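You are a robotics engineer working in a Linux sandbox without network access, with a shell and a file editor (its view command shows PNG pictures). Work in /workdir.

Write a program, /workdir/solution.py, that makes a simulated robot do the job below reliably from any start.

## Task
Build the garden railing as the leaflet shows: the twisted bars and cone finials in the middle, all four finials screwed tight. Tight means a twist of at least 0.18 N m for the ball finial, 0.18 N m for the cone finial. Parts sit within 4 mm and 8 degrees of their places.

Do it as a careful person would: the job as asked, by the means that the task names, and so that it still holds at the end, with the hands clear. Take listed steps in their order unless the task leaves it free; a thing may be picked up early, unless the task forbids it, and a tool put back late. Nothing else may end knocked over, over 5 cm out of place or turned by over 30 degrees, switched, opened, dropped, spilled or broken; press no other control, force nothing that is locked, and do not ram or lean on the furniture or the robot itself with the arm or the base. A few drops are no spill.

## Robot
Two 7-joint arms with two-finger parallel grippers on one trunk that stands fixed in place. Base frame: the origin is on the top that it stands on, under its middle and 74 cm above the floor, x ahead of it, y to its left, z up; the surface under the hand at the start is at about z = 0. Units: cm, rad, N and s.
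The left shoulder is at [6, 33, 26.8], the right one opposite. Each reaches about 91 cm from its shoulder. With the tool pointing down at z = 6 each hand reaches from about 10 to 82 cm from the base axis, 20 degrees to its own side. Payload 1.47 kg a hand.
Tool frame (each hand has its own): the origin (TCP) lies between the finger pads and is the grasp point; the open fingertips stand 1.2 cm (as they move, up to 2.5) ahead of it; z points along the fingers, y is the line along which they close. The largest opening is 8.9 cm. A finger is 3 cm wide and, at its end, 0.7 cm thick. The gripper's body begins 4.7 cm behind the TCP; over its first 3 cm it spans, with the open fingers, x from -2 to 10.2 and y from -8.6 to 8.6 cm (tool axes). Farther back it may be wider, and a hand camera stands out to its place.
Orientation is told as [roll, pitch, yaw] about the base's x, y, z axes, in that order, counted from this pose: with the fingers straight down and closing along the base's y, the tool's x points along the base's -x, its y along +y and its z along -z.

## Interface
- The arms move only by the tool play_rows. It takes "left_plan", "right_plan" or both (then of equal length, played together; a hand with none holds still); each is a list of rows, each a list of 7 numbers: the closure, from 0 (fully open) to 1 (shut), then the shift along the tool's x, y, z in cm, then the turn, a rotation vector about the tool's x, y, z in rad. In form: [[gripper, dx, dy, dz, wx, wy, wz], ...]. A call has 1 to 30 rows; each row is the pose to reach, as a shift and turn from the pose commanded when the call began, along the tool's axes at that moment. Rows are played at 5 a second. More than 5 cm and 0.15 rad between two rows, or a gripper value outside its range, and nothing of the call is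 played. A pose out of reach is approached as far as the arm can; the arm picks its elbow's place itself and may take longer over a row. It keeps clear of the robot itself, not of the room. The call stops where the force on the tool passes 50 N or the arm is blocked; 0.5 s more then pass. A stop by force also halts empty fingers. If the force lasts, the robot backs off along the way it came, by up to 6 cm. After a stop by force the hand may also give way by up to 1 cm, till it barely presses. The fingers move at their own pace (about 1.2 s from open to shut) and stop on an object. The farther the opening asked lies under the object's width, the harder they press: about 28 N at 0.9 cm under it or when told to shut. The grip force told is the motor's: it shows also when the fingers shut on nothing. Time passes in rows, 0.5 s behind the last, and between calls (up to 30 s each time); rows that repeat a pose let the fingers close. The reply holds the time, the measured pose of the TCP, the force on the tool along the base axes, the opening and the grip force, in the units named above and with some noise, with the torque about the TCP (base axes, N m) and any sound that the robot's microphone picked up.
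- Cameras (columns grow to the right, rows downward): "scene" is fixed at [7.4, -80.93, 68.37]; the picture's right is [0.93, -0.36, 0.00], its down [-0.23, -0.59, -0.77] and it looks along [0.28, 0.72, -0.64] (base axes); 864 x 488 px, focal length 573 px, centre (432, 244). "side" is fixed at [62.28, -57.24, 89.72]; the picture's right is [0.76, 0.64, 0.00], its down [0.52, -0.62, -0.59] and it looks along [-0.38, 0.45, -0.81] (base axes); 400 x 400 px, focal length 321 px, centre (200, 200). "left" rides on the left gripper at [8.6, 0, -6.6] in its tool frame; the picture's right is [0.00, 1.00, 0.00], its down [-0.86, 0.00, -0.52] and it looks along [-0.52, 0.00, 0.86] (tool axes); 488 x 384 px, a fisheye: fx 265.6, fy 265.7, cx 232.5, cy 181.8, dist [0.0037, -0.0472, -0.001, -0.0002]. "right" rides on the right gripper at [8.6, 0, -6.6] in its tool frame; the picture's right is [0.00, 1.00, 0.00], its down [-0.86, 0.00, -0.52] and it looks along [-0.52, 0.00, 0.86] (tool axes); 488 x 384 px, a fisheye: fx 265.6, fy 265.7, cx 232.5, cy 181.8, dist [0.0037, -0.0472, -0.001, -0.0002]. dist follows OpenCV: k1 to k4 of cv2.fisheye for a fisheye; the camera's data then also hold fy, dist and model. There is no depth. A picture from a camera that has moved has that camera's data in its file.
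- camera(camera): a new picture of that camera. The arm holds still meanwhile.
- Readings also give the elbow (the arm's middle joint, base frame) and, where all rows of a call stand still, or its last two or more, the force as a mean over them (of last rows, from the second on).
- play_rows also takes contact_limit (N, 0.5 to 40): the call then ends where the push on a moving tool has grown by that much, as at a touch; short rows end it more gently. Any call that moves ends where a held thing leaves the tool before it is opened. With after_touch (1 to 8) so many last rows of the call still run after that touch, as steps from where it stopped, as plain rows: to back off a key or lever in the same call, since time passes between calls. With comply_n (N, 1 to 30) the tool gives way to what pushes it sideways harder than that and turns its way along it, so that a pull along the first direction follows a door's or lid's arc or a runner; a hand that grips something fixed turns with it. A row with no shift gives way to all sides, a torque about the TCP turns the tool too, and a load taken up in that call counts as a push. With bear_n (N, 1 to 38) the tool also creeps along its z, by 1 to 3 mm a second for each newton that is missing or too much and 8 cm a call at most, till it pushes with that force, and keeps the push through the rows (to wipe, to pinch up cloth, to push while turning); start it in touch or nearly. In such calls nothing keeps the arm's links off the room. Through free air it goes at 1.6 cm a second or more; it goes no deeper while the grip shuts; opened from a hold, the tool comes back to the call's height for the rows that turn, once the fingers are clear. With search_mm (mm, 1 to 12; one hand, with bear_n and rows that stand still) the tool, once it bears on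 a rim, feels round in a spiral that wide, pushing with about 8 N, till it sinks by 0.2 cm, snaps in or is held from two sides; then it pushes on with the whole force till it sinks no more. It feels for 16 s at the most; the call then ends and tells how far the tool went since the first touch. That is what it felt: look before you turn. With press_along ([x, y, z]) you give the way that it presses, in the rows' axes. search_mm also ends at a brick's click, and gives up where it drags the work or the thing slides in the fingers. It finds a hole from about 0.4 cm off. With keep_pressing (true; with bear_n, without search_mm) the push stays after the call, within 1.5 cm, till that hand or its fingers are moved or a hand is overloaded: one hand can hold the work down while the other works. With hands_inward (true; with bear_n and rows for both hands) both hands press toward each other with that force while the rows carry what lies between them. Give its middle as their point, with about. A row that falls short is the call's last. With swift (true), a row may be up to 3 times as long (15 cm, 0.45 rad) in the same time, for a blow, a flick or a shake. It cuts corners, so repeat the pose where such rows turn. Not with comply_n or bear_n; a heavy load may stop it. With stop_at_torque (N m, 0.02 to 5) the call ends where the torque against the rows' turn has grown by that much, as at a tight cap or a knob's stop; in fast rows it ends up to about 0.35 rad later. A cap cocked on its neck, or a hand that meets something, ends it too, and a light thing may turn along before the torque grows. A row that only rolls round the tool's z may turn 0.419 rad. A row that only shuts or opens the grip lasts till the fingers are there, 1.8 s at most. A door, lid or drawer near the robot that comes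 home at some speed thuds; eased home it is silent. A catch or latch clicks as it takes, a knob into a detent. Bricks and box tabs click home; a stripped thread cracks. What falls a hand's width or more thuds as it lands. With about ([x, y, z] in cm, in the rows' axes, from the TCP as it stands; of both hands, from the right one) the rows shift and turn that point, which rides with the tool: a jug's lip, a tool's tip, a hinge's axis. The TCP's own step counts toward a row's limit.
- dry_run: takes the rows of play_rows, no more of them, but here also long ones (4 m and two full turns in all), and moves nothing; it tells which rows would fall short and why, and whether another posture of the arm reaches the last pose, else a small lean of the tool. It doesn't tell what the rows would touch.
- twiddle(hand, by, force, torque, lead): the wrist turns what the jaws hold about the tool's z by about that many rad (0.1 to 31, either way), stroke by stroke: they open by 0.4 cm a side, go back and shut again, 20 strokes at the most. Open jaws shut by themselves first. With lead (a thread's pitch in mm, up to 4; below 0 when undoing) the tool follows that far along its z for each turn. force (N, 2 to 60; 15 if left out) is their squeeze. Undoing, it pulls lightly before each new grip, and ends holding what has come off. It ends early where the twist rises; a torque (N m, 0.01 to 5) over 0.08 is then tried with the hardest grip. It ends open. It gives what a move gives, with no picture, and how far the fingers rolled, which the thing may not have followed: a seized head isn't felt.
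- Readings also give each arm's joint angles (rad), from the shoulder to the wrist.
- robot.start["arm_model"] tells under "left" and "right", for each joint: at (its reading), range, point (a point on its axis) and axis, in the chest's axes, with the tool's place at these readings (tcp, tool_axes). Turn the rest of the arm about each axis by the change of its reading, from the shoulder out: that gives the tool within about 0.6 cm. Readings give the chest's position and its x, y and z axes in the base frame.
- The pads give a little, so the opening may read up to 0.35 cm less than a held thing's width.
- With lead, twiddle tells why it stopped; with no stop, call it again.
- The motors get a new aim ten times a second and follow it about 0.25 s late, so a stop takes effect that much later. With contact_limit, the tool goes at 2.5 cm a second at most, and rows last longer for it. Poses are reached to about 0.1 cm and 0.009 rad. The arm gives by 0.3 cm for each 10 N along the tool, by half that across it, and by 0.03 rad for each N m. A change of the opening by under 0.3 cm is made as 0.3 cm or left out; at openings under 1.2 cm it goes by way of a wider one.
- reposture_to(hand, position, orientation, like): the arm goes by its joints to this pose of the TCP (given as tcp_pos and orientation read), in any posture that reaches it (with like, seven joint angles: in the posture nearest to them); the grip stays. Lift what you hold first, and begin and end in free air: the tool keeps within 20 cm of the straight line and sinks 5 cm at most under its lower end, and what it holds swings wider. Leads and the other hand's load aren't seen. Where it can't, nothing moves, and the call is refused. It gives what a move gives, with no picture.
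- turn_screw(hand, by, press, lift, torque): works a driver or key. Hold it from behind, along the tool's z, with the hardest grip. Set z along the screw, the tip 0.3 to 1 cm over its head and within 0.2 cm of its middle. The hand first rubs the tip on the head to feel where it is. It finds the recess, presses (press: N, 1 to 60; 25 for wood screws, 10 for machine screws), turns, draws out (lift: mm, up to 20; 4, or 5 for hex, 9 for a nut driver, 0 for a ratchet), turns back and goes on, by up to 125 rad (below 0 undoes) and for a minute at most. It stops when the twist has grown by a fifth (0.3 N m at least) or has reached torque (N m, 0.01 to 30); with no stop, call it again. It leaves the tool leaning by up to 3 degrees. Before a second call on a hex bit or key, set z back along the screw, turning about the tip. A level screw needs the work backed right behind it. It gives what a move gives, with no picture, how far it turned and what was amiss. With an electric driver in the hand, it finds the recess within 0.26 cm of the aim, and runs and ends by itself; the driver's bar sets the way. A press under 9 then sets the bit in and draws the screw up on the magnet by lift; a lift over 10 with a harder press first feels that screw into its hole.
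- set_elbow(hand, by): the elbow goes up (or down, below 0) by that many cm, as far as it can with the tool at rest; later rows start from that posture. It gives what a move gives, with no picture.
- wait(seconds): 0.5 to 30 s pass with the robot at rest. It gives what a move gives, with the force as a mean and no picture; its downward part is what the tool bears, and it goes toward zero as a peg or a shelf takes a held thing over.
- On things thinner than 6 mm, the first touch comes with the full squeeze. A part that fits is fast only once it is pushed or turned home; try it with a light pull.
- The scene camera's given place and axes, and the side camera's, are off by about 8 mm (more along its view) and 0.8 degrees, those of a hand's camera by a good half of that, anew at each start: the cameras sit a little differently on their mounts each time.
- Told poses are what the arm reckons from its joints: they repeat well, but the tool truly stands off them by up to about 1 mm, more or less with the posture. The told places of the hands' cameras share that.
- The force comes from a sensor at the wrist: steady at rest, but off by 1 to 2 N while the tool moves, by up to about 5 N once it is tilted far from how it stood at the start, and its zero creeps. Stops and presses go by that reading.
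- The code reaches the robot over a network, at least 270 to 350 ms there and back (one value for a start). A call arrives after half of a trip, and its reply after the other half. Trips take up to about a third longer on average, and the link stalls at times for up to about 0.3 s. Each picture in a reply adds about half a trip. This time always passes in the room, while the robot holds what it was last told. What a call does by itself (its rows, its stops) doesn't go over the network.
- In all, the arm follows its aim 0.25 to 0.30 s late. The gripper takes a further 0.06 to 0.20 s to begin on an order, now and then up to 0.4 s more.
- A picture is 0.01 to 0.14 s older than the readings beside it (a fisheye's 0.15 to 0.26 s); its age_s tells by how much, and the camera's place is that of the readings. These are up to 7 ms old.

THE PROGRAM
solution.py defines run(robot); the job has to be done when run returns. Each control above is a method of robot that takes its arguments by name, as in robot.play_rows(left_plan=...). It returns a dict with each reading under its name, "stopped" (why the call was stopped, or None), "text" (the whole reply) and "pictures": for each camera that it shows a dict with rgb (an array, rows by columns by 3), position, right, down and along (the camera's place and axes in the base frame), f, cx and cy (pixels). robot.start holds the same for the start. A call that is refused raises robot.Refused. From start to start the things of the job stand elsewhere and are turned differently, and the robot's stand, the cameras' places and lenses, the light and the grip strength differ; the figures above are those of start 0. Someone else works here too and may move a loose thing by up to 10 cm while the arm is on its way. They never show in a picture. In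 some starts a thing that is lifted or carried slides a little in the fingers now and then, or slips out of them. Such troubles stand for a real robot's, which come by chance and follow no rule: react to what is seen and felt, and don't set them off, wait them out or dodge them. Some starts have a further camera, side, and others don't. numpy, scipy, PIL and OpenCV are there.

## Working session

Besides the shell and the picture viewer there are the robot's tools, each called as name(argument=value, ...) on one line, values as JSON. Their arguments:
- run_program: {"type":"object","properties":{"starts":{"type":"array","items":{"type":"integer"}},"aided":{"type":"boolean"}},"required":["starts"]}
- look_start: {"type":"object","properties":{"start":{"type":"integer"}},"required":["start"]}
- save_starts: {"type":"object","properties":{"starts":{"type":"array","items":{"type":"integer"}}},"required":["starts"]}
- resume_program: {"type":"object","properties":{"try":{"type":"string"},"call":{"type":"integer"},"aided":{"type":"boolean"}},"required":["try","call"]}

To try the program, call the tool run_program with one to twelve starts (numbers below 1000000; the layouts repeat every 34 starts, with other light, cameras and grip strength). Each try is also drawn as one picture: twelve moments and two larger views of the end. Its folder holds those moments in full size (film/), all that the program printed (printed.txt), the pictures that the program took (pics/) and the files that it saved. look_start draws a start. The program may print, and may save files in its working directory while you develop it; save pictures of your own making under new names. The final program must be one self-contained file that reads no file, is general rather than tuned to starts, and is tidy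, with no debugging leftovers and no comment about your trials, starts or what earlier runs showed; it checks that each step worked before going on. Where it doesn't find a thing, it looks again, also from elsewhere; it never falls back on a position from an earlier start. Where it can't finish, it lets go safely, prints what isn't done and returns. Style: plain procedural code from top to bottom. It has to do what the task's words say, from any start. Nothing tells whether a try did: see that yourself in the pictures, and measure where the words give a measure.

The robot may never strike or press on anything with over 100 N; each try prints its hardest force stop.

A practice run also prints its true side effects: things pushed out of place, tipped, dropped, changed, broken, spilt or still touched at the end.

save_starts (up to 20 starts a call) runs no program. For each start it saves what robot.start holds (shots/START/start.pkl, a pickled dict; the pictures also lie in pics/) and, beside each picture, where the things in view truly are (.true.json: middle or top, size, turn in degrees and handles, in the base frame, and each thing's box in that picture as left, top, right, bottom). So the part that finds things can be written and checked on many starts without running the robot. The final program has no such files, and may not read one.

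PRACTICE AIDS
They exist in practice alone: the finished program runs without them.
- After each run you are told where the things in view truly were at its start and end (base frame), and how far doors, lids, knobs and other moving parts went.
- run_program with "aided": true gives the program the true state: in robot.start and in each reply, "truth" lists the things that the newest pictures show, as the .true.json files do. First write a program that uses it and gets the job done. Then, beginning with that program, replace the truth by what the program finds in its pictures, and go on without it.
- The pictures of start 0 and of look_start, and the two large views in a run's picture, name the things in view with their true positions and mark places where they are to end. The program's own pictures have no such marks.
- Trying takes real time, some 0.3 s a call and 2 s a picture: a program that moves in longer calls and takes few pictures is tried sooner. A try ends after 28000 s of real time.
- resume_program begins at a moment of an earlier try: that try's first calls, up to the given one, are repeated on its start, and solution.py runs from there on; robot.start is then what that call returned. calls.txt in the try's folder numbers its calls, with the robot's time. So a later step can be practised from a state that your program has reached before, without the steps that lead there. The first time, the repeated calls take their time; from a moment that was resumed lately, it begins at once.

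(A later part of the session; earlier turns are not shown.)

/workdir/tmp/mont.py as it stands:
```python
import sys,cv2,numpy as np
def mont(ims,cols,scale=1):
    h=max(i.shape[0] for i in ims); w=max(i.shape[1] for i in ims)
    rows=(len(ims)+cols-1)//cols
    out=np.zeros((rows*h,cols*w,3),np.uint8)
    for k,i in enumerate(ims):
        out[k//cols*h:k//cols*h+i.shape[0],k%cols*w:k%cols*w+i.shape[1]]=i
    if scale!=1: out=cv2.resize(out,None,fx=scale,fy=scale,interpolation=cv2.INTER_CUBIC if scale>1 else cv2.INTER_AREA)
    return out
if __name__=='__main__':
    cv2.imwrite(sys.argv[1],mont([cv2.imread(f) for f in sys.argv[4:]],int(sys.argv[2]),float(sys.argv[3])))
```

View /workdir/tmp/a.png

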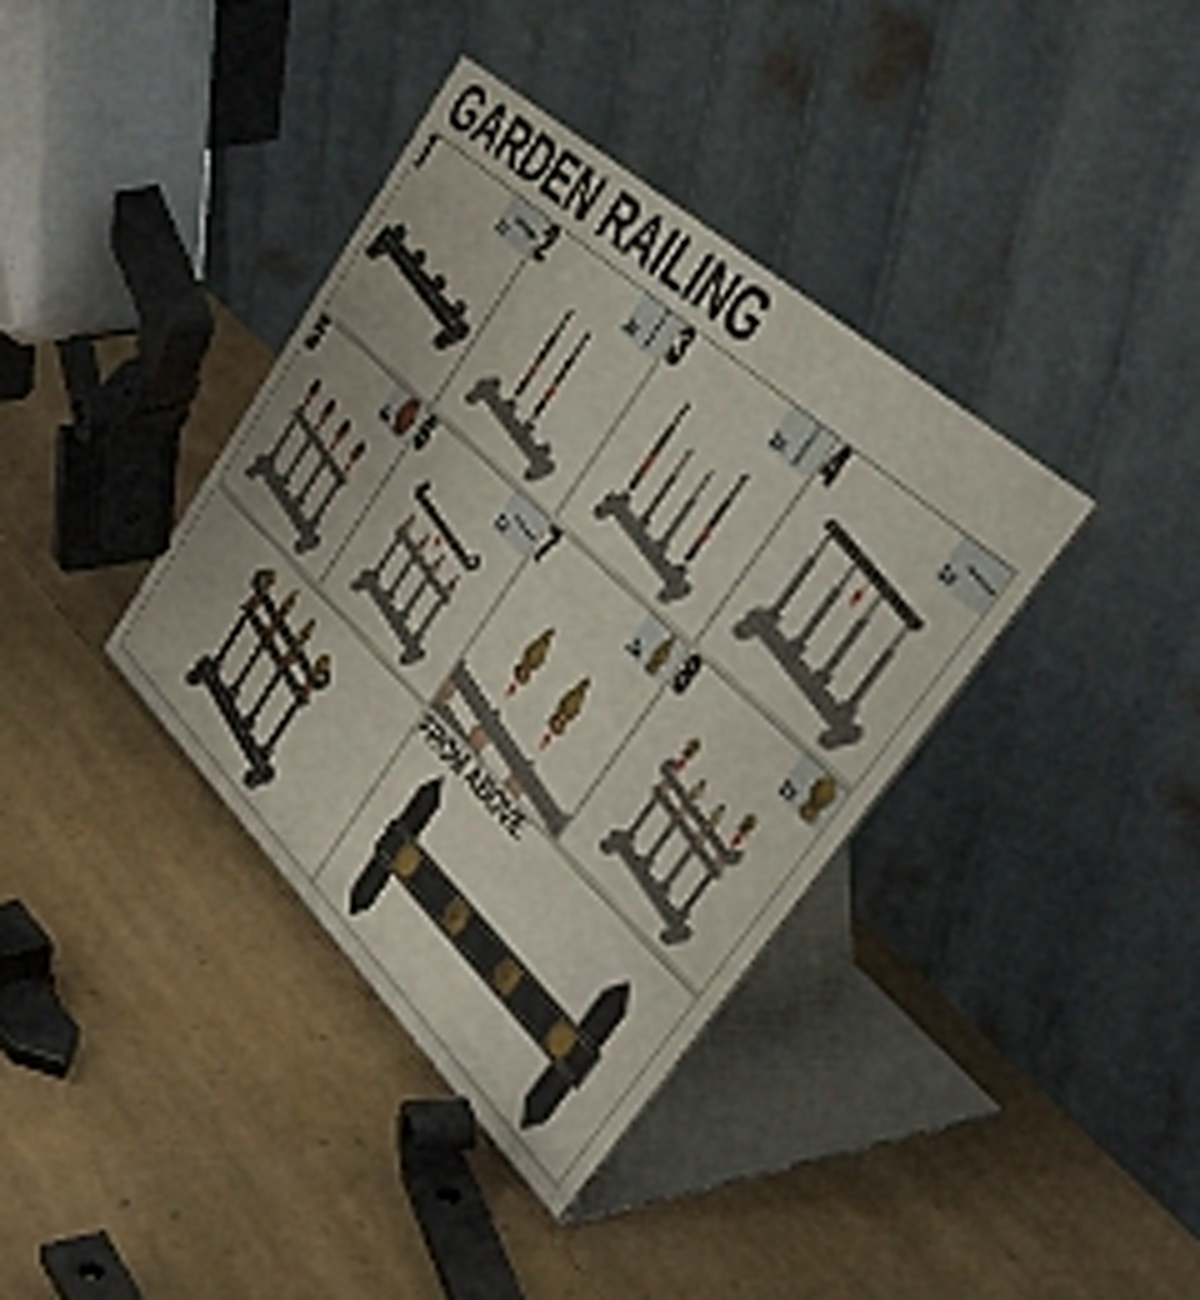

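View /workdir/tmp/b.png

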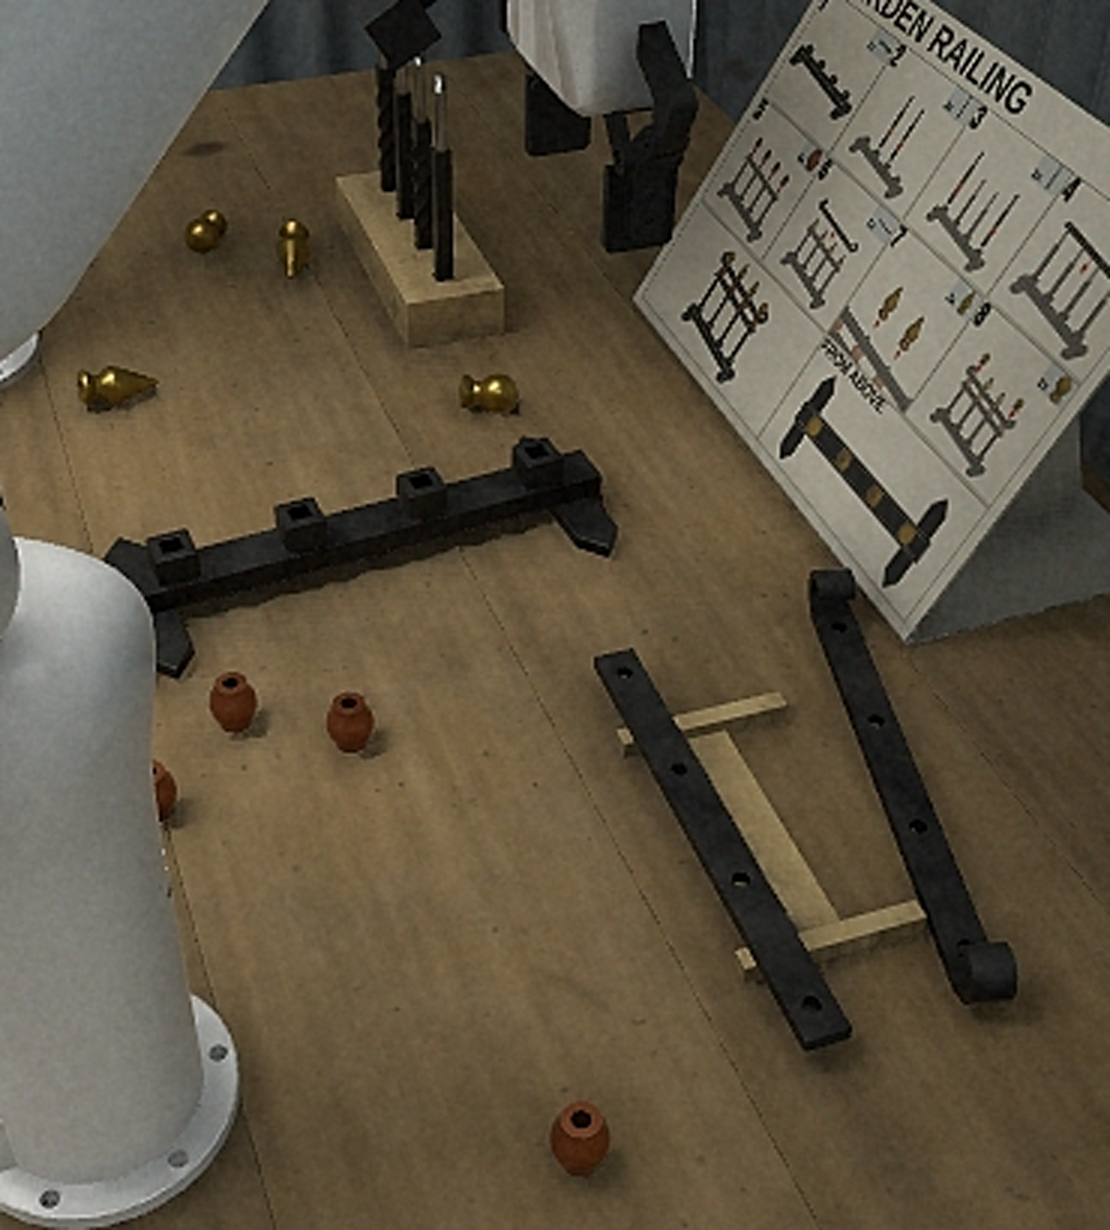

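```bash
cd /workdir; python3 - <<'E'
import json,glob,pickle
for s in range(34):
    T={}
    for f in glob.glob(f'/workdir/shots/{s}/pics/*.true.json'):
        for t in json.load(open(f))['things']: T[(t['name'],tuple(t['centre']))]=t
    print('==',s)
    for n in sorted(set(k[0] for k in T)):
        if n in('foot rail',): continue
        L=[t for k,t in T.items() if k[0]==n]
        print('  ',n[:9],' '.join(f"{t['centre'][0]:.0f},{t['centre'][1]:.0f},{t['centre'][2]}/{t['yaw']:.0f}/{t['tilt']}" for t in L),end=';')
    print()
E
python3 tmp/mont.py tmp/a.png 2 1 shots/{1,2,3,4,5,6}/pics/000_scene.png
```

```text
== 0
   ball fini 41,14,1.2/62/87 27,44,1.2/-36/87;   bar block 42,34,2.0/-91/0;   cone fini 33,38,1.2/-18/101 17,24,1.2/96/101;   copper kn 12,-16,1.5/59/0 23,-15,1.5/48/0 25,-43,1.5/-121/0 17,-11,1.5/127/0;   plain bar 42,36,10.3/-91/0 42,26,10.3/-91/0;   scrolled  50,-28,1.6/77/0;   straight  38,-28,1.6/-91/0;   twisted b 42,41,10.3/-91/0 42,31,10.3/-91/0;
== 1
   ball fini 16,15,1.2/28/87 25,28,2.0/-68/0;   bar block 43,26,2.0/-125/0;   cone fini 19,33,1.2/23/101 27,14,1.2/-164/101;   copper kn 30,-48,1.5/139/0 24,-21,1.5/-26/0 22,-35,1.5/-33/0 9,-17,1.5/156/0;   plain bar 44,28,10.3/-125/0 39,20,10.3/-125/0;   scrolled  48,-46,1.6/96/0;   straight  39,-35,1.6/-97/0;   twisted b 47,33,10.3/-125/0 42,24,10.3/-125/0;
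== 2
   ball fini 12,18,1.2/169/87 15,25,2.0/-56/0;   bar block 44,17,2.0/-93/0;   cone fini 17,33,2.8/-129/0 27,16,1.2/103/101;   copper kn 42,-18,1.5/-9/0 33,-38,1.5/-131/0 40,-56,1.5/53/0 12,-2,1.5/-8/0;   plain bar 44,19,10.3/-93/0 44,10,10.3/-93/0;   scrolled  18,-52,1.6/88/0;   straight  43,-37,1.6/-71/0;   twisted b 45,24,10.3/-93/0 44,14,10.3/-93/0;
== 3
   ball fini 22,13,1.2/54/87 21,23,1.2/146/87;   cone fini 33,35,1.2/114/101 12,7,2.8/-95/0;   copper kn 30,-28,1.5/22/0 16,-37,1.5/173/0 32,-40,1.5/175/0 21,-34,1.5/-8/0;   plain bar 44,23,10.3/-96/0 43,13,10.3/-96/0;   railing l 61,-16,13.3/-96/0;   scrolled  45,-42,2.8/-91/0;   straight  38,-42,1.6/-91/0;   twisted b 45,28,10.3/-96/0 44,18,10.3/-96/0;
== 4
   ball fini 21,13,1.2/137/87 24,22,2.0/-77/0;   cone fini 23,33,1.2/-140/101 30,12,1.2/67/101;   copper kn 10,-2,1.5/33/0 39,-11,1.5/74/0 30,-45,1.5/-29/0 24,-56,1.5/136/0;   plain bar 42,10,10.3/-86/0 43,-0,10.3/-86/0;   rail rest 40,-36,0.6/-80/0;   scrolled  43,-35,2.8/-80/0;   straight  37,-36,1.6/-80/0;   twisted b 42,15,10.3/-86/0 43,5,10.3/-86/0;
== 5
   ball fini 11,17,1.2/167/87 17,26,2.0/-127/0;   cone fini 33,37,1.2/76/101 22,14,1.2/118/101;   copper kn 43,-6,1.5/-146/0 17,-11,1.5/176/0 18,-44,1.5/-172/0 8,-23,1.5/-121/0;   plain bar 38,25,10.3/-77/0 40,15,10.3/-77/0;   rail rest 47,-27,0.6/-79/0;   scrolled  52,-12,1.6/91/0;   straight  44,-28,1.6/-79/0;   twisted b 37,30,10.3/-77/0 39,20,10.3/-77/0;
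== 6
   ball fini 28,11,2.0/-79/0 25,6,1.2/148/87;   bar block 42,1,2.0/-81/0;   cone fini 13,23,1.2/-26/101 14,1,1.2/-5/101;   copper kn 14,-16,1.5/166/0 16,-52,1.5/-156/0 34,-38,1.5/-55/0 16,-39,1.5/83/0;   plain bar 42,4,10.3/-81/0 44,-6,10.3/-81/0;   scrolled  48,-31,2.0/97/40;   straight  40,-42,1.6/-86/0;   twisted b 41,8,10.3/-81/0 43,-2,10.3/-81/0;
== 7
   ball fini 15,9,2.0/-57/0 24,9,2.0/-80/0;   bar block 42,16,2.0/-123/0;   cone fini 16,27,1.2/-147/101 24,2,1.2/-59/101;   copper kn 37,-23,1.5/30/0 44,-26,1.5/-136/0 32,-50,1.5/99/0 10,-63,1.5/-103/0;   plain bar 44,18,10.3/-123/0 38,10,10.3/-123/0;   scrolled  46,-48,2.8/-92/0;   straight  40,-48,1.6/-92/0;   twisted b 47,22,10.3/-123/0 41,14,10.3/-123/0;
== 8
   ball fini 19,22,2.0/-76/0 13,25,2.0/-92/0;   cone fini 19,31,2.8/-85/0 22,15,1.2/-100/101;   copper kn 51,-16,1.5/-141/0 6,-20,1.5/-32/0 18,-60,1.5/127/0 14,-18,1.5/62/0;   plain bar 35,27,10.3/-66/0 39,18,10.3/-66/0;   rail rest 35,-38,0.6/-108/0;   scrolled  42,-27,2.5/75/4;   straight  32,-38,1.6/-108/0;   twisted b 33,32,10.3/-66/4 37,23,10.3/-66/0;
== 9
   ball fini 46,17,1.2/-145/87 22,18,1.2/99/87;   bar block 35,24,2.0/-90/0;   cone fini 20,31,2.8/-77/0 16,12,1.2/61/101;   copper kn 62,-28,1.5/-135/0 26,-31,1.5/-15/0 23,-16,1.5/-147/0 6,-19,1.5/67/0;   plain bar 35,26,10.3/-90/0 35,16,10.3/-90/0;   scrolled  42,-30,2.7/-72/5;   straight  38,-40,1.6/-74/0;   twisted b 35,32,10.3/-90/0 35,22,10.3/-90/0;
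== 10
   ball fini 21,20,1.2/-25/87 26,29,1.2/18/87;   bar block 40,27,2.0/-58/0;   cone fini 17,34,1.2/180/101 6,11,1.2/156/101;   copper kn 10,-24,1.5/-20/0 28,-28,1.5/72/0 26,-54,1.5/49/0 21,-42,1.5/-47/0;   plain bar 38,29,10.3/-58/0 44,20,10.3/-58/0;   scrolled  47,-27,1.6/93/0;   straight  36,-26,1.6/-80/0;   twisted b 36,33,10.3/-58/0 41,25,10.3/-58/0;
== 11
   ball fini 17,5,2.0/-81/0 13,12,1.2/122/87;   bar block 36,9,2.0/-60/0;   cone fini 16,23,1.2/93/101 15,-1,1.2/73/101;   copper kn 3,-43,1.5/5/0 29,-33,1.5/67/0 58,-46,1.5/80/0 20,-57,1.5/-44/0;   plain bar 34,11,10.3/-60/0 40,2,10.3/-60/0;   scrolled  28,-66,1.6/87/0;   straight  39,-42,1.6/-91/0;   twisted b 32,16,10.3/-60/0 37,7,10.3/-60/0;
== 12
   ball fini 20,24,2.0/-109/0 33,23,2.0/-63/0;   cone fini 22,37,1.2/-44/101 14,10,1.2/-110/101;   copper kn 9,-9,1.5/112/0 38,-2,1.5/11/0 25,-38,1.5/58/0 14,-39,1.5/115/0;   plain bar 43,23,10.3/-82/0 45,13,10.3/-82/0;   rail rest 49,-26,0.6/-92/0;   scrolled  51,-29,2.8/-95/0;   straight  46,-26,1.6/-92/0;   twisted b 42,28,10.3/-82/0 44,18,10.3/-82/0;
== 13
   ball fini 18,10,1.2/-3/87 33,31,1.2/-78/87;   bar block 43,16,2.0/-127/0;   cone fini 27,40,1.2/-83/101 25,19,1.2/-165/101;   copper kn 34,-58,1.5/179/0 14,-18,1.5/166/0 29,-20,1.5/87/0 13,-23,1.5/-55/0;   plain bar 45,18,10.3/-127/0 38,10,10.3/-127/0;   scrolled  41,-39,2.8/-113/0;   straight  36,-37,1.6/-113/0;   twisted b 48,22,10.3/-127/0 42,14,10.3/-127/0;
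== 14
   ball fini 16,20,1.2/-143/87 19,14,2.0/-86/0;   bar block 38,24,2.0/-82/0;   cone fini 25,41,1.2/-62/101 16,3,1.2/93/101;   copper kn 10,-50,1.5/-175/0 54,-31,1.5/115/0 16,-25,1.5/84/0 25,-24,1.5/73/0;   plain bar 37,27,10.3/-82/0 38,17,10.3/-82/0;   scrolled  36,-40,2.8/-81/0;   straight  30,-41,1.6/-81/0;   twisted b 36,32,10.3/-82/0 38,22,10.3/-82/0;
== 15
   ball fini 25,12,2.0/-73/0 37,26,2.0/-58/0;   cone fini 16,31,1.2/-140/101 20,10,1.2/0/101;   copper kn 7,-21,1.5/-65/0 32,-52,1.5/-137/0 12,-47,1.5/58/0 55,-40,1.5/59/0;   plain bar 48,25,10.3/-100/0 46,15,10.3/-100/0;   rail rest 41,-37,0.6/-85/0;   scrolled  44,-37,2.8/-85/0;   straight  38,-37,1.6/-85/0;   twisted b 49,30,10.3/-100/0 47,20,10.3/-100/0;
== 16
   ball fini 30,1,1.2/-59/87 27,21,1.2/-8/87;   cone fini 13,9,1.2/-2/101 16,2,1.2/-64/101;   copper kn 22,-56,1.5/-63/0 56,-49,1.5/-175/0 27,-29,1.5/174/0 22,-69,1.5/-20/0;   plain bar 45,17,10.3/-106/0 42,7,10.3/-106/0;   rail rest 47,-40,0.6/-94/0;   scrolled  34,-54,1.6/-92/0;   straight  44,-39,1.6/-94/0;   twisted b 46,22,10.3/-106/0 44,12,10.3/-106/0;
== 17
   ball fini 52,-10,1.2/-162/87 75,3,2.0/-171/0;   cone fini 75,15,2.8/-169/0 57,-2,1.2/144/101;   copper kn 37,-21,1.5/91/0 7,-14,1.5/164/0 18,8,1.5/-84/0 9,1,1.5/-150/0;   plain bar 75,-16,10.3/167/0 66,-14,10.3/167/0;   railing l 42,-37,13.3/-180/0;   scrolled  7,17,1.6/18/0;   straight  24,-8,1.6/171/0;   twisted b 80,-17,10.3/167/0 70,-15,10.3/167/0;
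== 18
   ball fini 13,19,1.2/11/87 31,32,1.2/-106/87;   bar block 38,13,2.0/-104/0;   cone fini 38,38,2.8/-57/0 23,12,2.8/-101/0;   copper kn 34,-19,1.5/-5/0 18,-27,1.5/-147/0 54,-30,1.5/-175/0 29,-49,1.5/-132/0;   plain bar 38,16,10.3/-104/0 36,6,10.3/-104/0;   scrolled  46,-35,2.8/-87/0;   straight  39,-35,1.6/-87/0;   twisted b 40,21,10.3/-104/0 37,11,10.3/-104/0;
== 19
   ball fini 11,17,1.2/10/87 22,31,2.0/-75/0;   bar block 40,26,2.0/-102/0;   cone fini 17,25,2.8/-88/0 23,15,2.8/-68/0;   copper kn 6,-50,1.5/-151/0 30,-44,1.5/0/0 26,-24,1.5/25/0 24,-36,1.5/150/0;   plain bar 40,29,10.3/-102/0 38,19,10.3/-102/0;   scrolled  51,-43,2.8/92/1;   straight  42,-36,1.6/-80/0;   twisted b 42,34,10.3/-102/0 40,24,10.3/-102/0;
== 20
   ball fini 20,19,2.0/-70/0 36,31,1.2/-93/87;   cone fini 32,21,2.8/-68/0 32,10,1.2/100/101;   copper kn 33,-57,1.5/-169/0 51,-8,1.5/64/0 9,-20,1.5/86/0 22,-33,1.5/90/0;   plain bar 45,28,10.3/-80/0 46,18,10.3/-80/0;   rail rest 42,-29,0.6/-86/0;   scrolled  43,-4,1.6/97/0;   straight  39,-29,1.6/-84/0;   twisted b 44,32,10.3/-80/0 45,23,10.3/-80/0;
== 21
   ball fini 21,13,1.2/117/87 25,28,2.0/-109/0;   bar block 42,15,2.0/-105/0;   cone fini 19,29,2.8/-114/0 14,-0,1.2/-104/101;   copper kn 12,-49,1.5/9/0 23,-37,1.5/-48/0 28,-27,1.5/-84/0 13,-40,1.5/-87/0;   plain bar 43,18,10.3/-105/0 40,8,10.3/-105/0;   scrolled  40,-44,2.8/-89/0;   straight  34,-44,1.6/-89/0;   twisted b 44,22,10.3/-105/0 41,13,10.3/-105/0;
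== 22
   ball fini 14,8,2.0/-78/0 15,16,1.2/-52/87;   bar block 39,18,2.0/-79/0;   cone fini 16,23,1.2/-68/101 25,5,1.2/142/101;   copper kn 25,-39,1.5/10/0 3,-22,1.5/35/0 33,-48,1.5/-95/0 21,-53,1.5/57/0;   plain bar 38,20,10.3/-79/0 40,10,10.3/-79/0;   scrolled  50,-31,1.6/-89/0;   straight  39,-42,1.6/-92/0;   twisted b 38,25,10.3/-79/0 40,15,10.3/-79/0;
== 23
   ball fini 27,8,1.2/-35/87 14,11,1.2/-109/87;   cone fini 19,27,1.2/-98/101 20,-1,1.2/43/101;   copper kn 52,-32,1.5/38/0 31,-56,1.5/-102/0 31,-33,1.5/47/0 5,-44,1.5/62/0;   plain bar 42,12,10.3/-118/0 38,3,10.3/-118/0;   rail rest 42,-43,0.6/-97/0;   scrolled  45,-44,2.8/-97/0;   straight  39,-43,1.6/-97/0;   twisted b 45,16,10.3/-118/0 40,8,10.3/-118/0;
== 24
   ball fini 16,2,1.2/151/87 16,17,2.0/-64/0;   bar block 36,11,2.0/-73/0;   cone fini 7,13,1.2/144/101 14,8,2.8/-105/0;   copper kn 26,-65,1.5/-156/0 18,-27,1.5/-108/0 25,-22,1.5/-113/0 12,-52,1.5/-14/0;   plain bar 35,13,10.3/-73/0 38,4,10.3/-73/0;   scrolled  43,-47,2.8/-95/0;   straight  37,-47,1.6/-95/0;   twisted b 34,18,10.3/-73/0 37,8,10.3/-73/0;
== 25
   ball fini 12,49,2.0/-94/0 23,49,2.0/-93/0;   cone fini 33,54,2.8/-73/0 28,49,2.8/-73/0;   copper kn 4,8,1.5/-122/0 23,-17,1.5/-135/0 32,-16,1.5/96/0 13,2,1.5/-26/0;   plain bar 47,50,10.3/-76/0 50,40,10.3/-76/0;   rail rest 43,6,0.6/-90/0;   scrolled  50,12,2.0/-77/32;   straight  40,6,1.6/-90/0;   twisted b 46,55,10.3/-76/0 48,45,10.3/-76/0;
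== 26
   ball fini 30,9,2.0/-90/0 28,24,1.2/134/87;   cone fini 19,32,2.8/-102/0 23,7,1.2/7/101;   copper kn 16,-44,1.5/-138/0 36,-62,1.5/161/0 29,-28,1.5/105/0 27,-41,1.5/-116/0;   plain bar 37,23,10.3/-87/0 38,13,10.3/-87/0;   railing l 66,-13,13.3/-88/0;   scrolled  48,-37,2.8/-78/0;   straight  42,-39,1.6/-78/0;   twisted b 37,28,10.3/-87/0 38,18,10.3/-87/0;
== 27
   ball fini 14,11,2.0/-121/0 32,22,2.0/-65/0;   bar block 45,20,2.0/-85/0;   cone fini 28,34,2.8/-64/0 29,14,1.2/-27/101;   copper kn 26,-49,1.5/-19/0 20,-62,1.5/128/0 20,-43,1.5/-81/0 48,-39,1.5/82/0;   plain bar 45,22,10.3/-85/0 46,12,10.3/-85/0;   scrolled  47,-12,2.4/79/4;   straight  37,-24,1.6/-108/0;   twisted b 44,27,10.3/-85/0 45,17,10.3/-85/0;
== 28
   ball fini 14,25,2.0/-61/0 26,41,2.0/-128/0;   bar block 43,32,2.0/-60/0;   cone fini 28,34,1.2/-19/101 20,22,1.2/-127/101;   copper kn 10,0,1.5/-85/0 18,-39,1.5/-37/0 22,-34,1.5/39/0 27,-19,1.5/-134/0;   plain bar 42,34,10.3/-60/0 47,26,10.3/-60/0;   scrolled  45,-29,2.4/-107/3;   straight  36,-28,1.6/-92/0;   twisted b 40,39,10.3/-60/0 45,30,10.3/-60/0;
== 29
   ball fini 11,2,2.0/-75/0 26,12,2.0/-88/0;   bar block 35,17,2.0/-93/0;   cone fini 13,25,2.8/-91/0 23,3,1.2/116/101;   copper kn 46,-21,1.5/65/0 23,-57,1.5/-122/0 16,-10,1.5/151/0 27,-67,1.5/-103/0;   plain bar 35,19,10.3/-93/0 34,9,10.3/-93/0;   scrolled  48,-42,2.8/91/0;   straight  42,-40,1.6/-95/0;   twisted b 35,24,10.3/-93/0 34,14,10.3/-93/0;
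== 30
   ball fini 38,-14,1.2/19/87 22,19,1.2/29/87;   bar block 40,19,2.0/-119/0;   cone fini 23,31,1.2/-1/101 22,9,1.2/37/101;   copper kn 2,-55,1.5/-104/0 20,-44,1.5/-19/0 20,-36,1.5/-11/0 9,-19,1.5/-50/0;   plain bar 41,22,10.3/-119/0 36,13,10.3/-119/0;   scrolled  46,-28,2.8/95/0;   straight  40,-34,1.6/-86/0;   twisted b 43,26,10.3/-119/0 38,17,10.3/-119/0;
== 31
   ball fini 11,24,1.2/-111/87 18,32,2.0/-78/0;   cone fini 18,40,1.2/164/101 28,26,1.2/5/101;   copper kn 11,-17,1.5/113/0 12,-6,1.5/-26/0 53,-24,1.5/113/0 26,-40,1.5/111/0;   plain bar 41,32,10.3/-79/0 43,23,10.3/-79/0;   railing l 60,3,13.3/-87/0;   scrolled  33,-20,2.8/-112/0;   straight  27,-18,1.6/-112/0;   twisted b 40,37,10.3/-79/0 42,28,10.3/-79/0;
== 32
   ball fini 33,30,2.0/-112/0 19,38,2.0/-92/0;   cone fini 20,48,1.2/-99/101 16,27,2.8/-99/0;   copper kn 23,-39,1.5/155/0 40,-6,1.5/-112/0 16,-22,1.5/31/0 8,-7,1.5/95/0;   plain bar 41,40,10.3/-86/0 42,30,10.3/-86/0;   railing l 59,12,13.3/-88/0;   scrolled  31,-38,1.6/-93/0;   straight  42,-26,1.6/-85/0;   twisted b 41,44,10.3/-86/0 41,34,10.3/-86/0;
== 33
   ball fini 11,6,1.2/-41/87 34,26,2.0/-63/0;   bar block 38,12,2.0/-88/0;   cone fini 38,32,1.2/102/101 27,4,1.2/59/101;   copper kn 49,-45,1.5/-105/0 37,-54,1.5/32/0 24,-41,1.5/-39/0 6,-22,1.5/126/0;   plain bar 38,14,10.3/-88/0 38,4,10.3/-88/0;   scrolled  39,-34,2.8/-70/0;   straight  33,-37,1.6/-70/0;   twisted b 37,19,10.3/-88/0 38,9,10.3/-88/0;
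```

View /workdir/tmp/a.png

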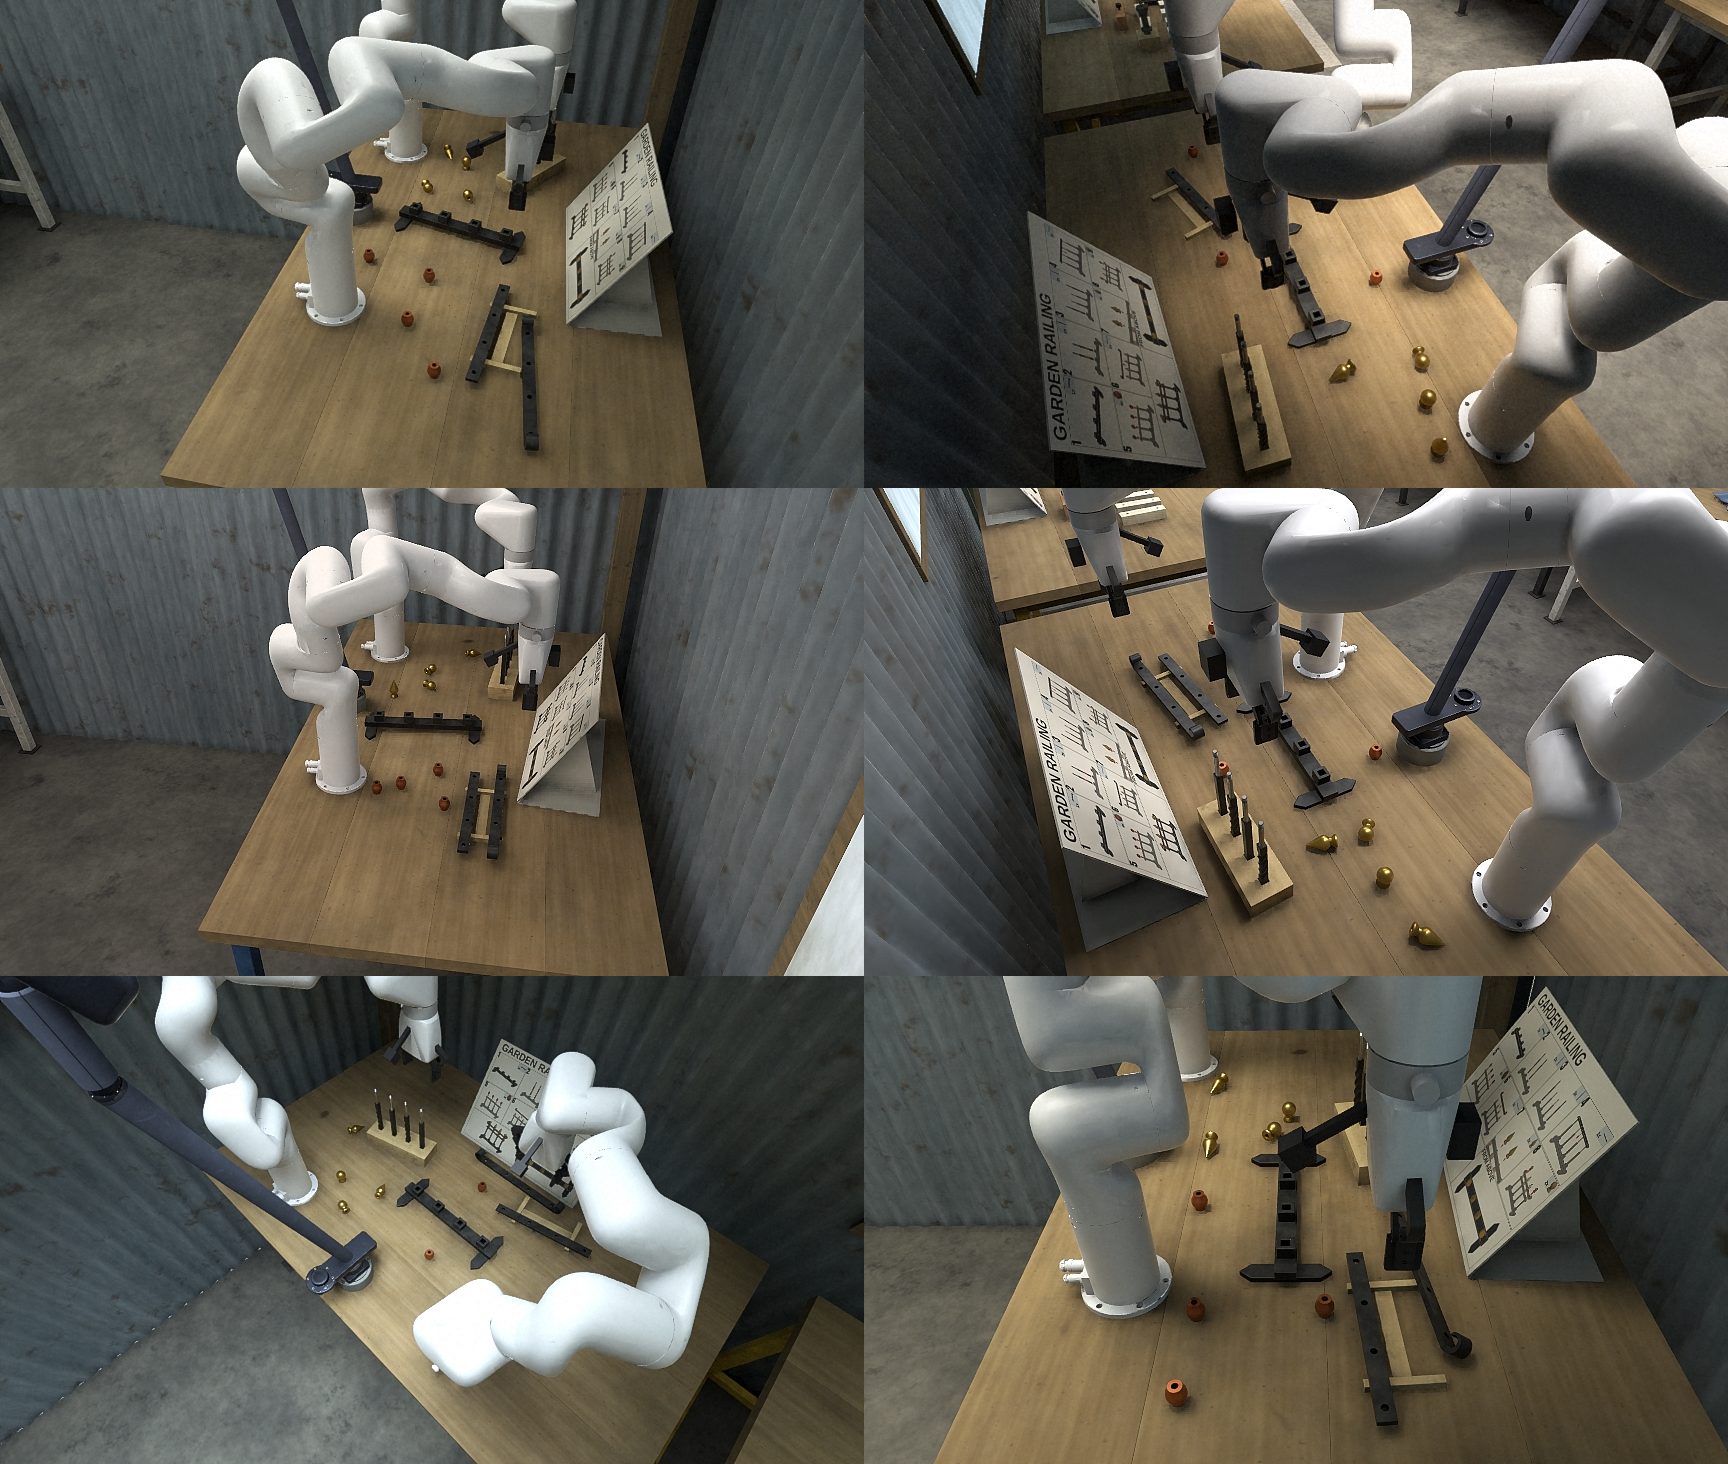

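```bash
cd /workdir; python3 tmp/mont.py tmp/a.png 2 1 shots/{8,11,17,20,25,27}/pics/000_scene.png;  python3 tmp/mont.py tmp/b.png 4 1 shots/{2,4,6,17,25,27}/pics/000_{right,left}.png
```

```text
(no output)
```

View /workdir/tmp/a.png

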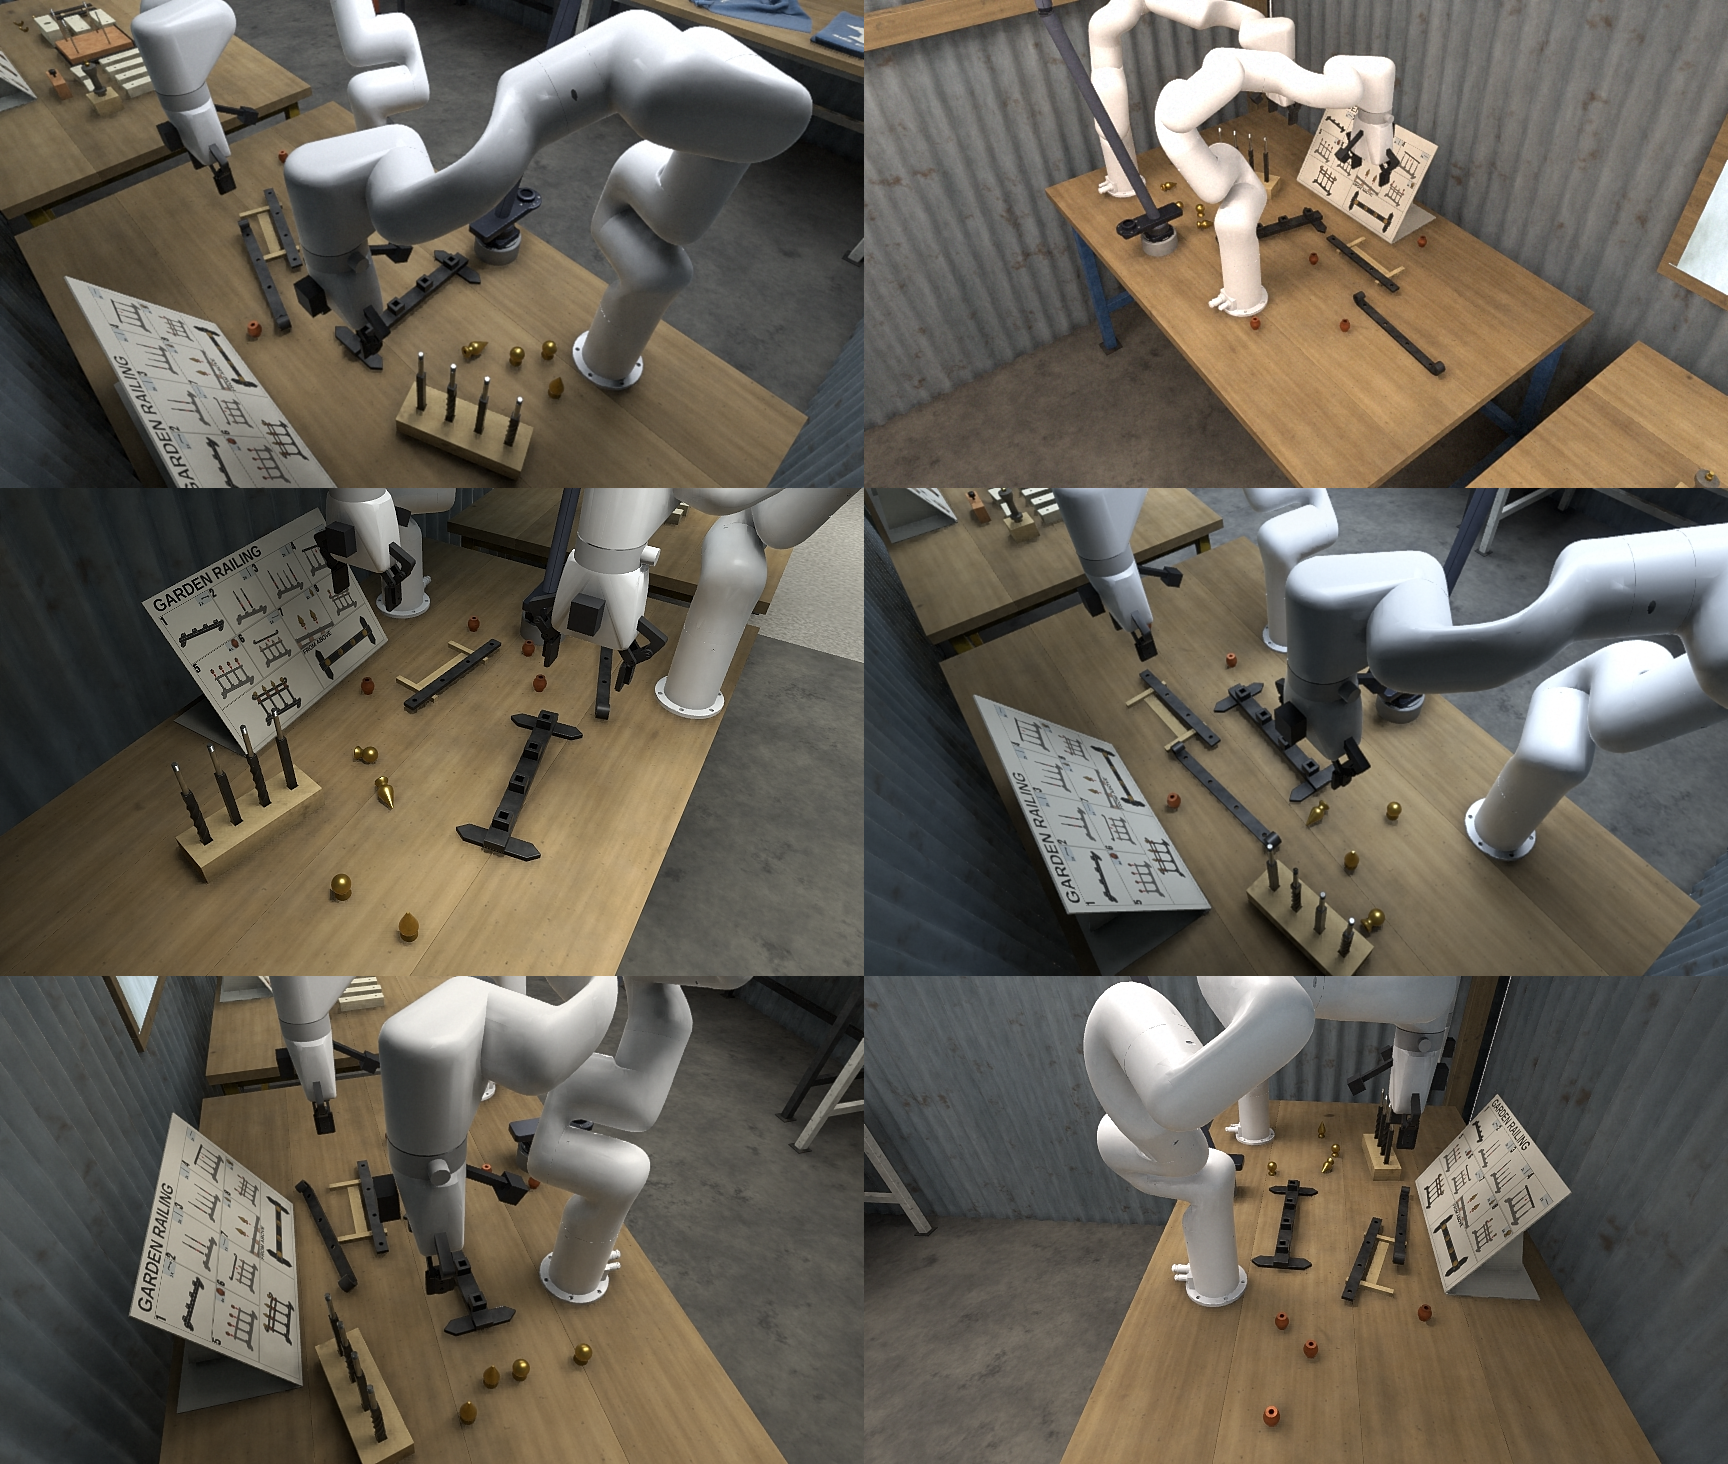

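View /workdir/tmp/b.png

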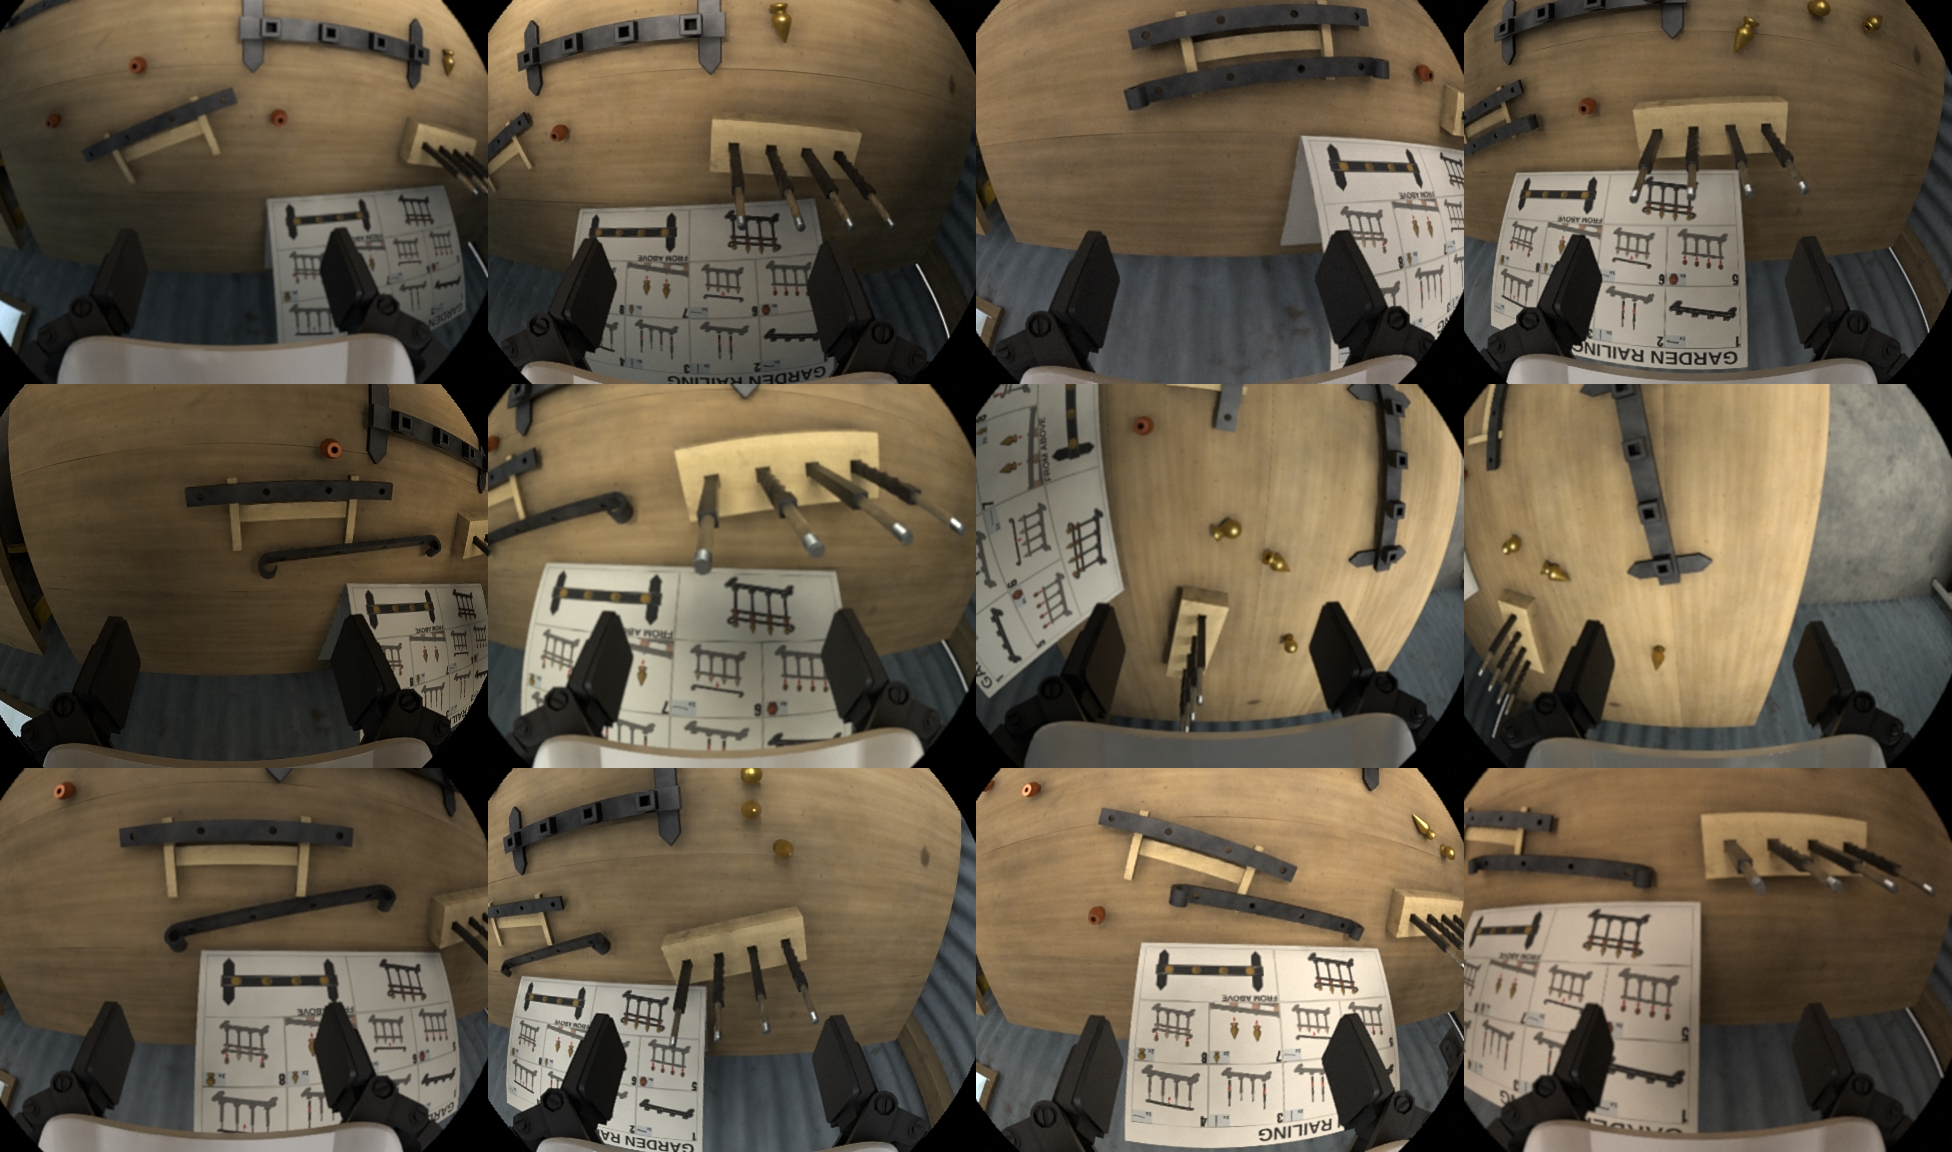

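```bash
mkdir -p /workdir/dev; cd /workdir; cat > dev/base0.py <<'E'
import numpy as np, cv2, time, pickle
from scipy.spatial.transform import Rotation as Rot
R0=np.diag([-1.,1,-1])
S={}
def ori(r,p,y): return Rot.from_euler('xyz',[r,p,y]).as_matrix()@R0
def note(rep):
    S['rep']=rep
    return rep
def pose(h):
    r=S['rep']; return np.array(r[h+'_tcp_pos'],float), ori(*r[h+'_orientation'])
def rows_to(h,p,R,g,step=4.0,astep=0.13):
    p0,Rc=pose(h)
    d=Rc.T@(np.array(p,float)-p0); w=Rot.from_matrix(Rc.T@R).as_rotvec()
    n=int(max(1,np.ceil(np.linalg.norm(d)/step),np.ceil(np.linalg.norm(w)/astep)))
    return [[g,*(d*k/n),*(w*k/n)] for k in range(1,n+1)]
def go(robot,h,p,R,g,step=4.0,**kw):
    while True:
        rows=rows_to(h,p,R,g,step)
        r=note(robot.play_rows(**{h+'_plan':[[float(v) for v in x] for x in rows[:30]]},**kw))
        if len(rows)<=30 or r['stopped']: return r
def look(h,pt,dist,az,el):
    a=np.array([np.cos(az)*np.cos(el),np.sin(az)*np.cos(el),-np.sin(el)])
    R=ori(0,-(np.pi/2-el-np.arcsin(.52)),az)
    c=np.array(pt)-a*dist
    return c-R@np.array([8.6,0,-6.6]),R
def things(rep,name): return [t for t in rep['truth'] if t['name']==name]
E
cat dev/base0.py > solution.py; cat >> solution.py <<'E'
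def run(robot):
    note(robot.start)
    print(type(robot.start['truth']), str(robot.start['truth'])[:600])
    print([a for a in dir(robot) if not a.startswith('_')])
    t=time.time()
    r=go(robot,'right',[35,-25,25],ori(0,0,0.3),0)
    print(time.time()-t, r.keys(), list(r['pictures'])); print(r['text'])
    t=time.time()
    r=robot.camera(camera='right')
    print(time.time()-t, r.keys(), list(r['pictures'])); print(r['text']); print({k:v for k,v in r['pictures']['right'].items() if k!='rgb'})
    r=robot.dry_run(right_plan=[[0,-80,0,0,0,0,0]])
    print(r)
    r=robot.dry_run(right_plan=[[0,0,0,0,0,0,3.],[0,0,0,0,0,0,6.]])
    print(r)
    def shot(h,pt,d,az,el):
        p,R=look(h,pt,d,az,el)
        r=go(robot,h,p,R,0); print(p.round(1),r['stopped'],r[h+'_tcp_pos'],r[h+'_orientation'],r['clock'])
        robot.camera(camera=h)
    shot('right',[38.4,-28.4,2],22,0,1.2)
    shot('right',[38.4,-24.8,2],13,0,1.1)
    shot('right',[50,-20,2],15,0,1.1)
    shot('right',[22.9,-14.6,2],13,0,1.1)
    go(robot,'right',[30,-20,25],ori(0,0,0),0)
    go(robot,'right',[30,-40,30],ori(0,0,0),0)
    shot('left',[41.7,33.7,12],30,0,1.0)
    shot('left',[41.7,33.7,14],22,0,0.6)
    go(robot,'left',[33,25,28],ori(0,0,0),0)
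    shot('left',[26.9,43.5,1],25,0,1.1)
    shot('left',[29.9,40.5,1],14,0,1.1)
    go(robot,'left',[30,25,25],ori(0,0,0),0)
    shot('left',[31.2,1.2,4],24,0,1.2)
    shot('left',[31.2,1.2,4],13,0,1.2)
    print(S['rep']['text'])
E
```

```text
(no output)
```

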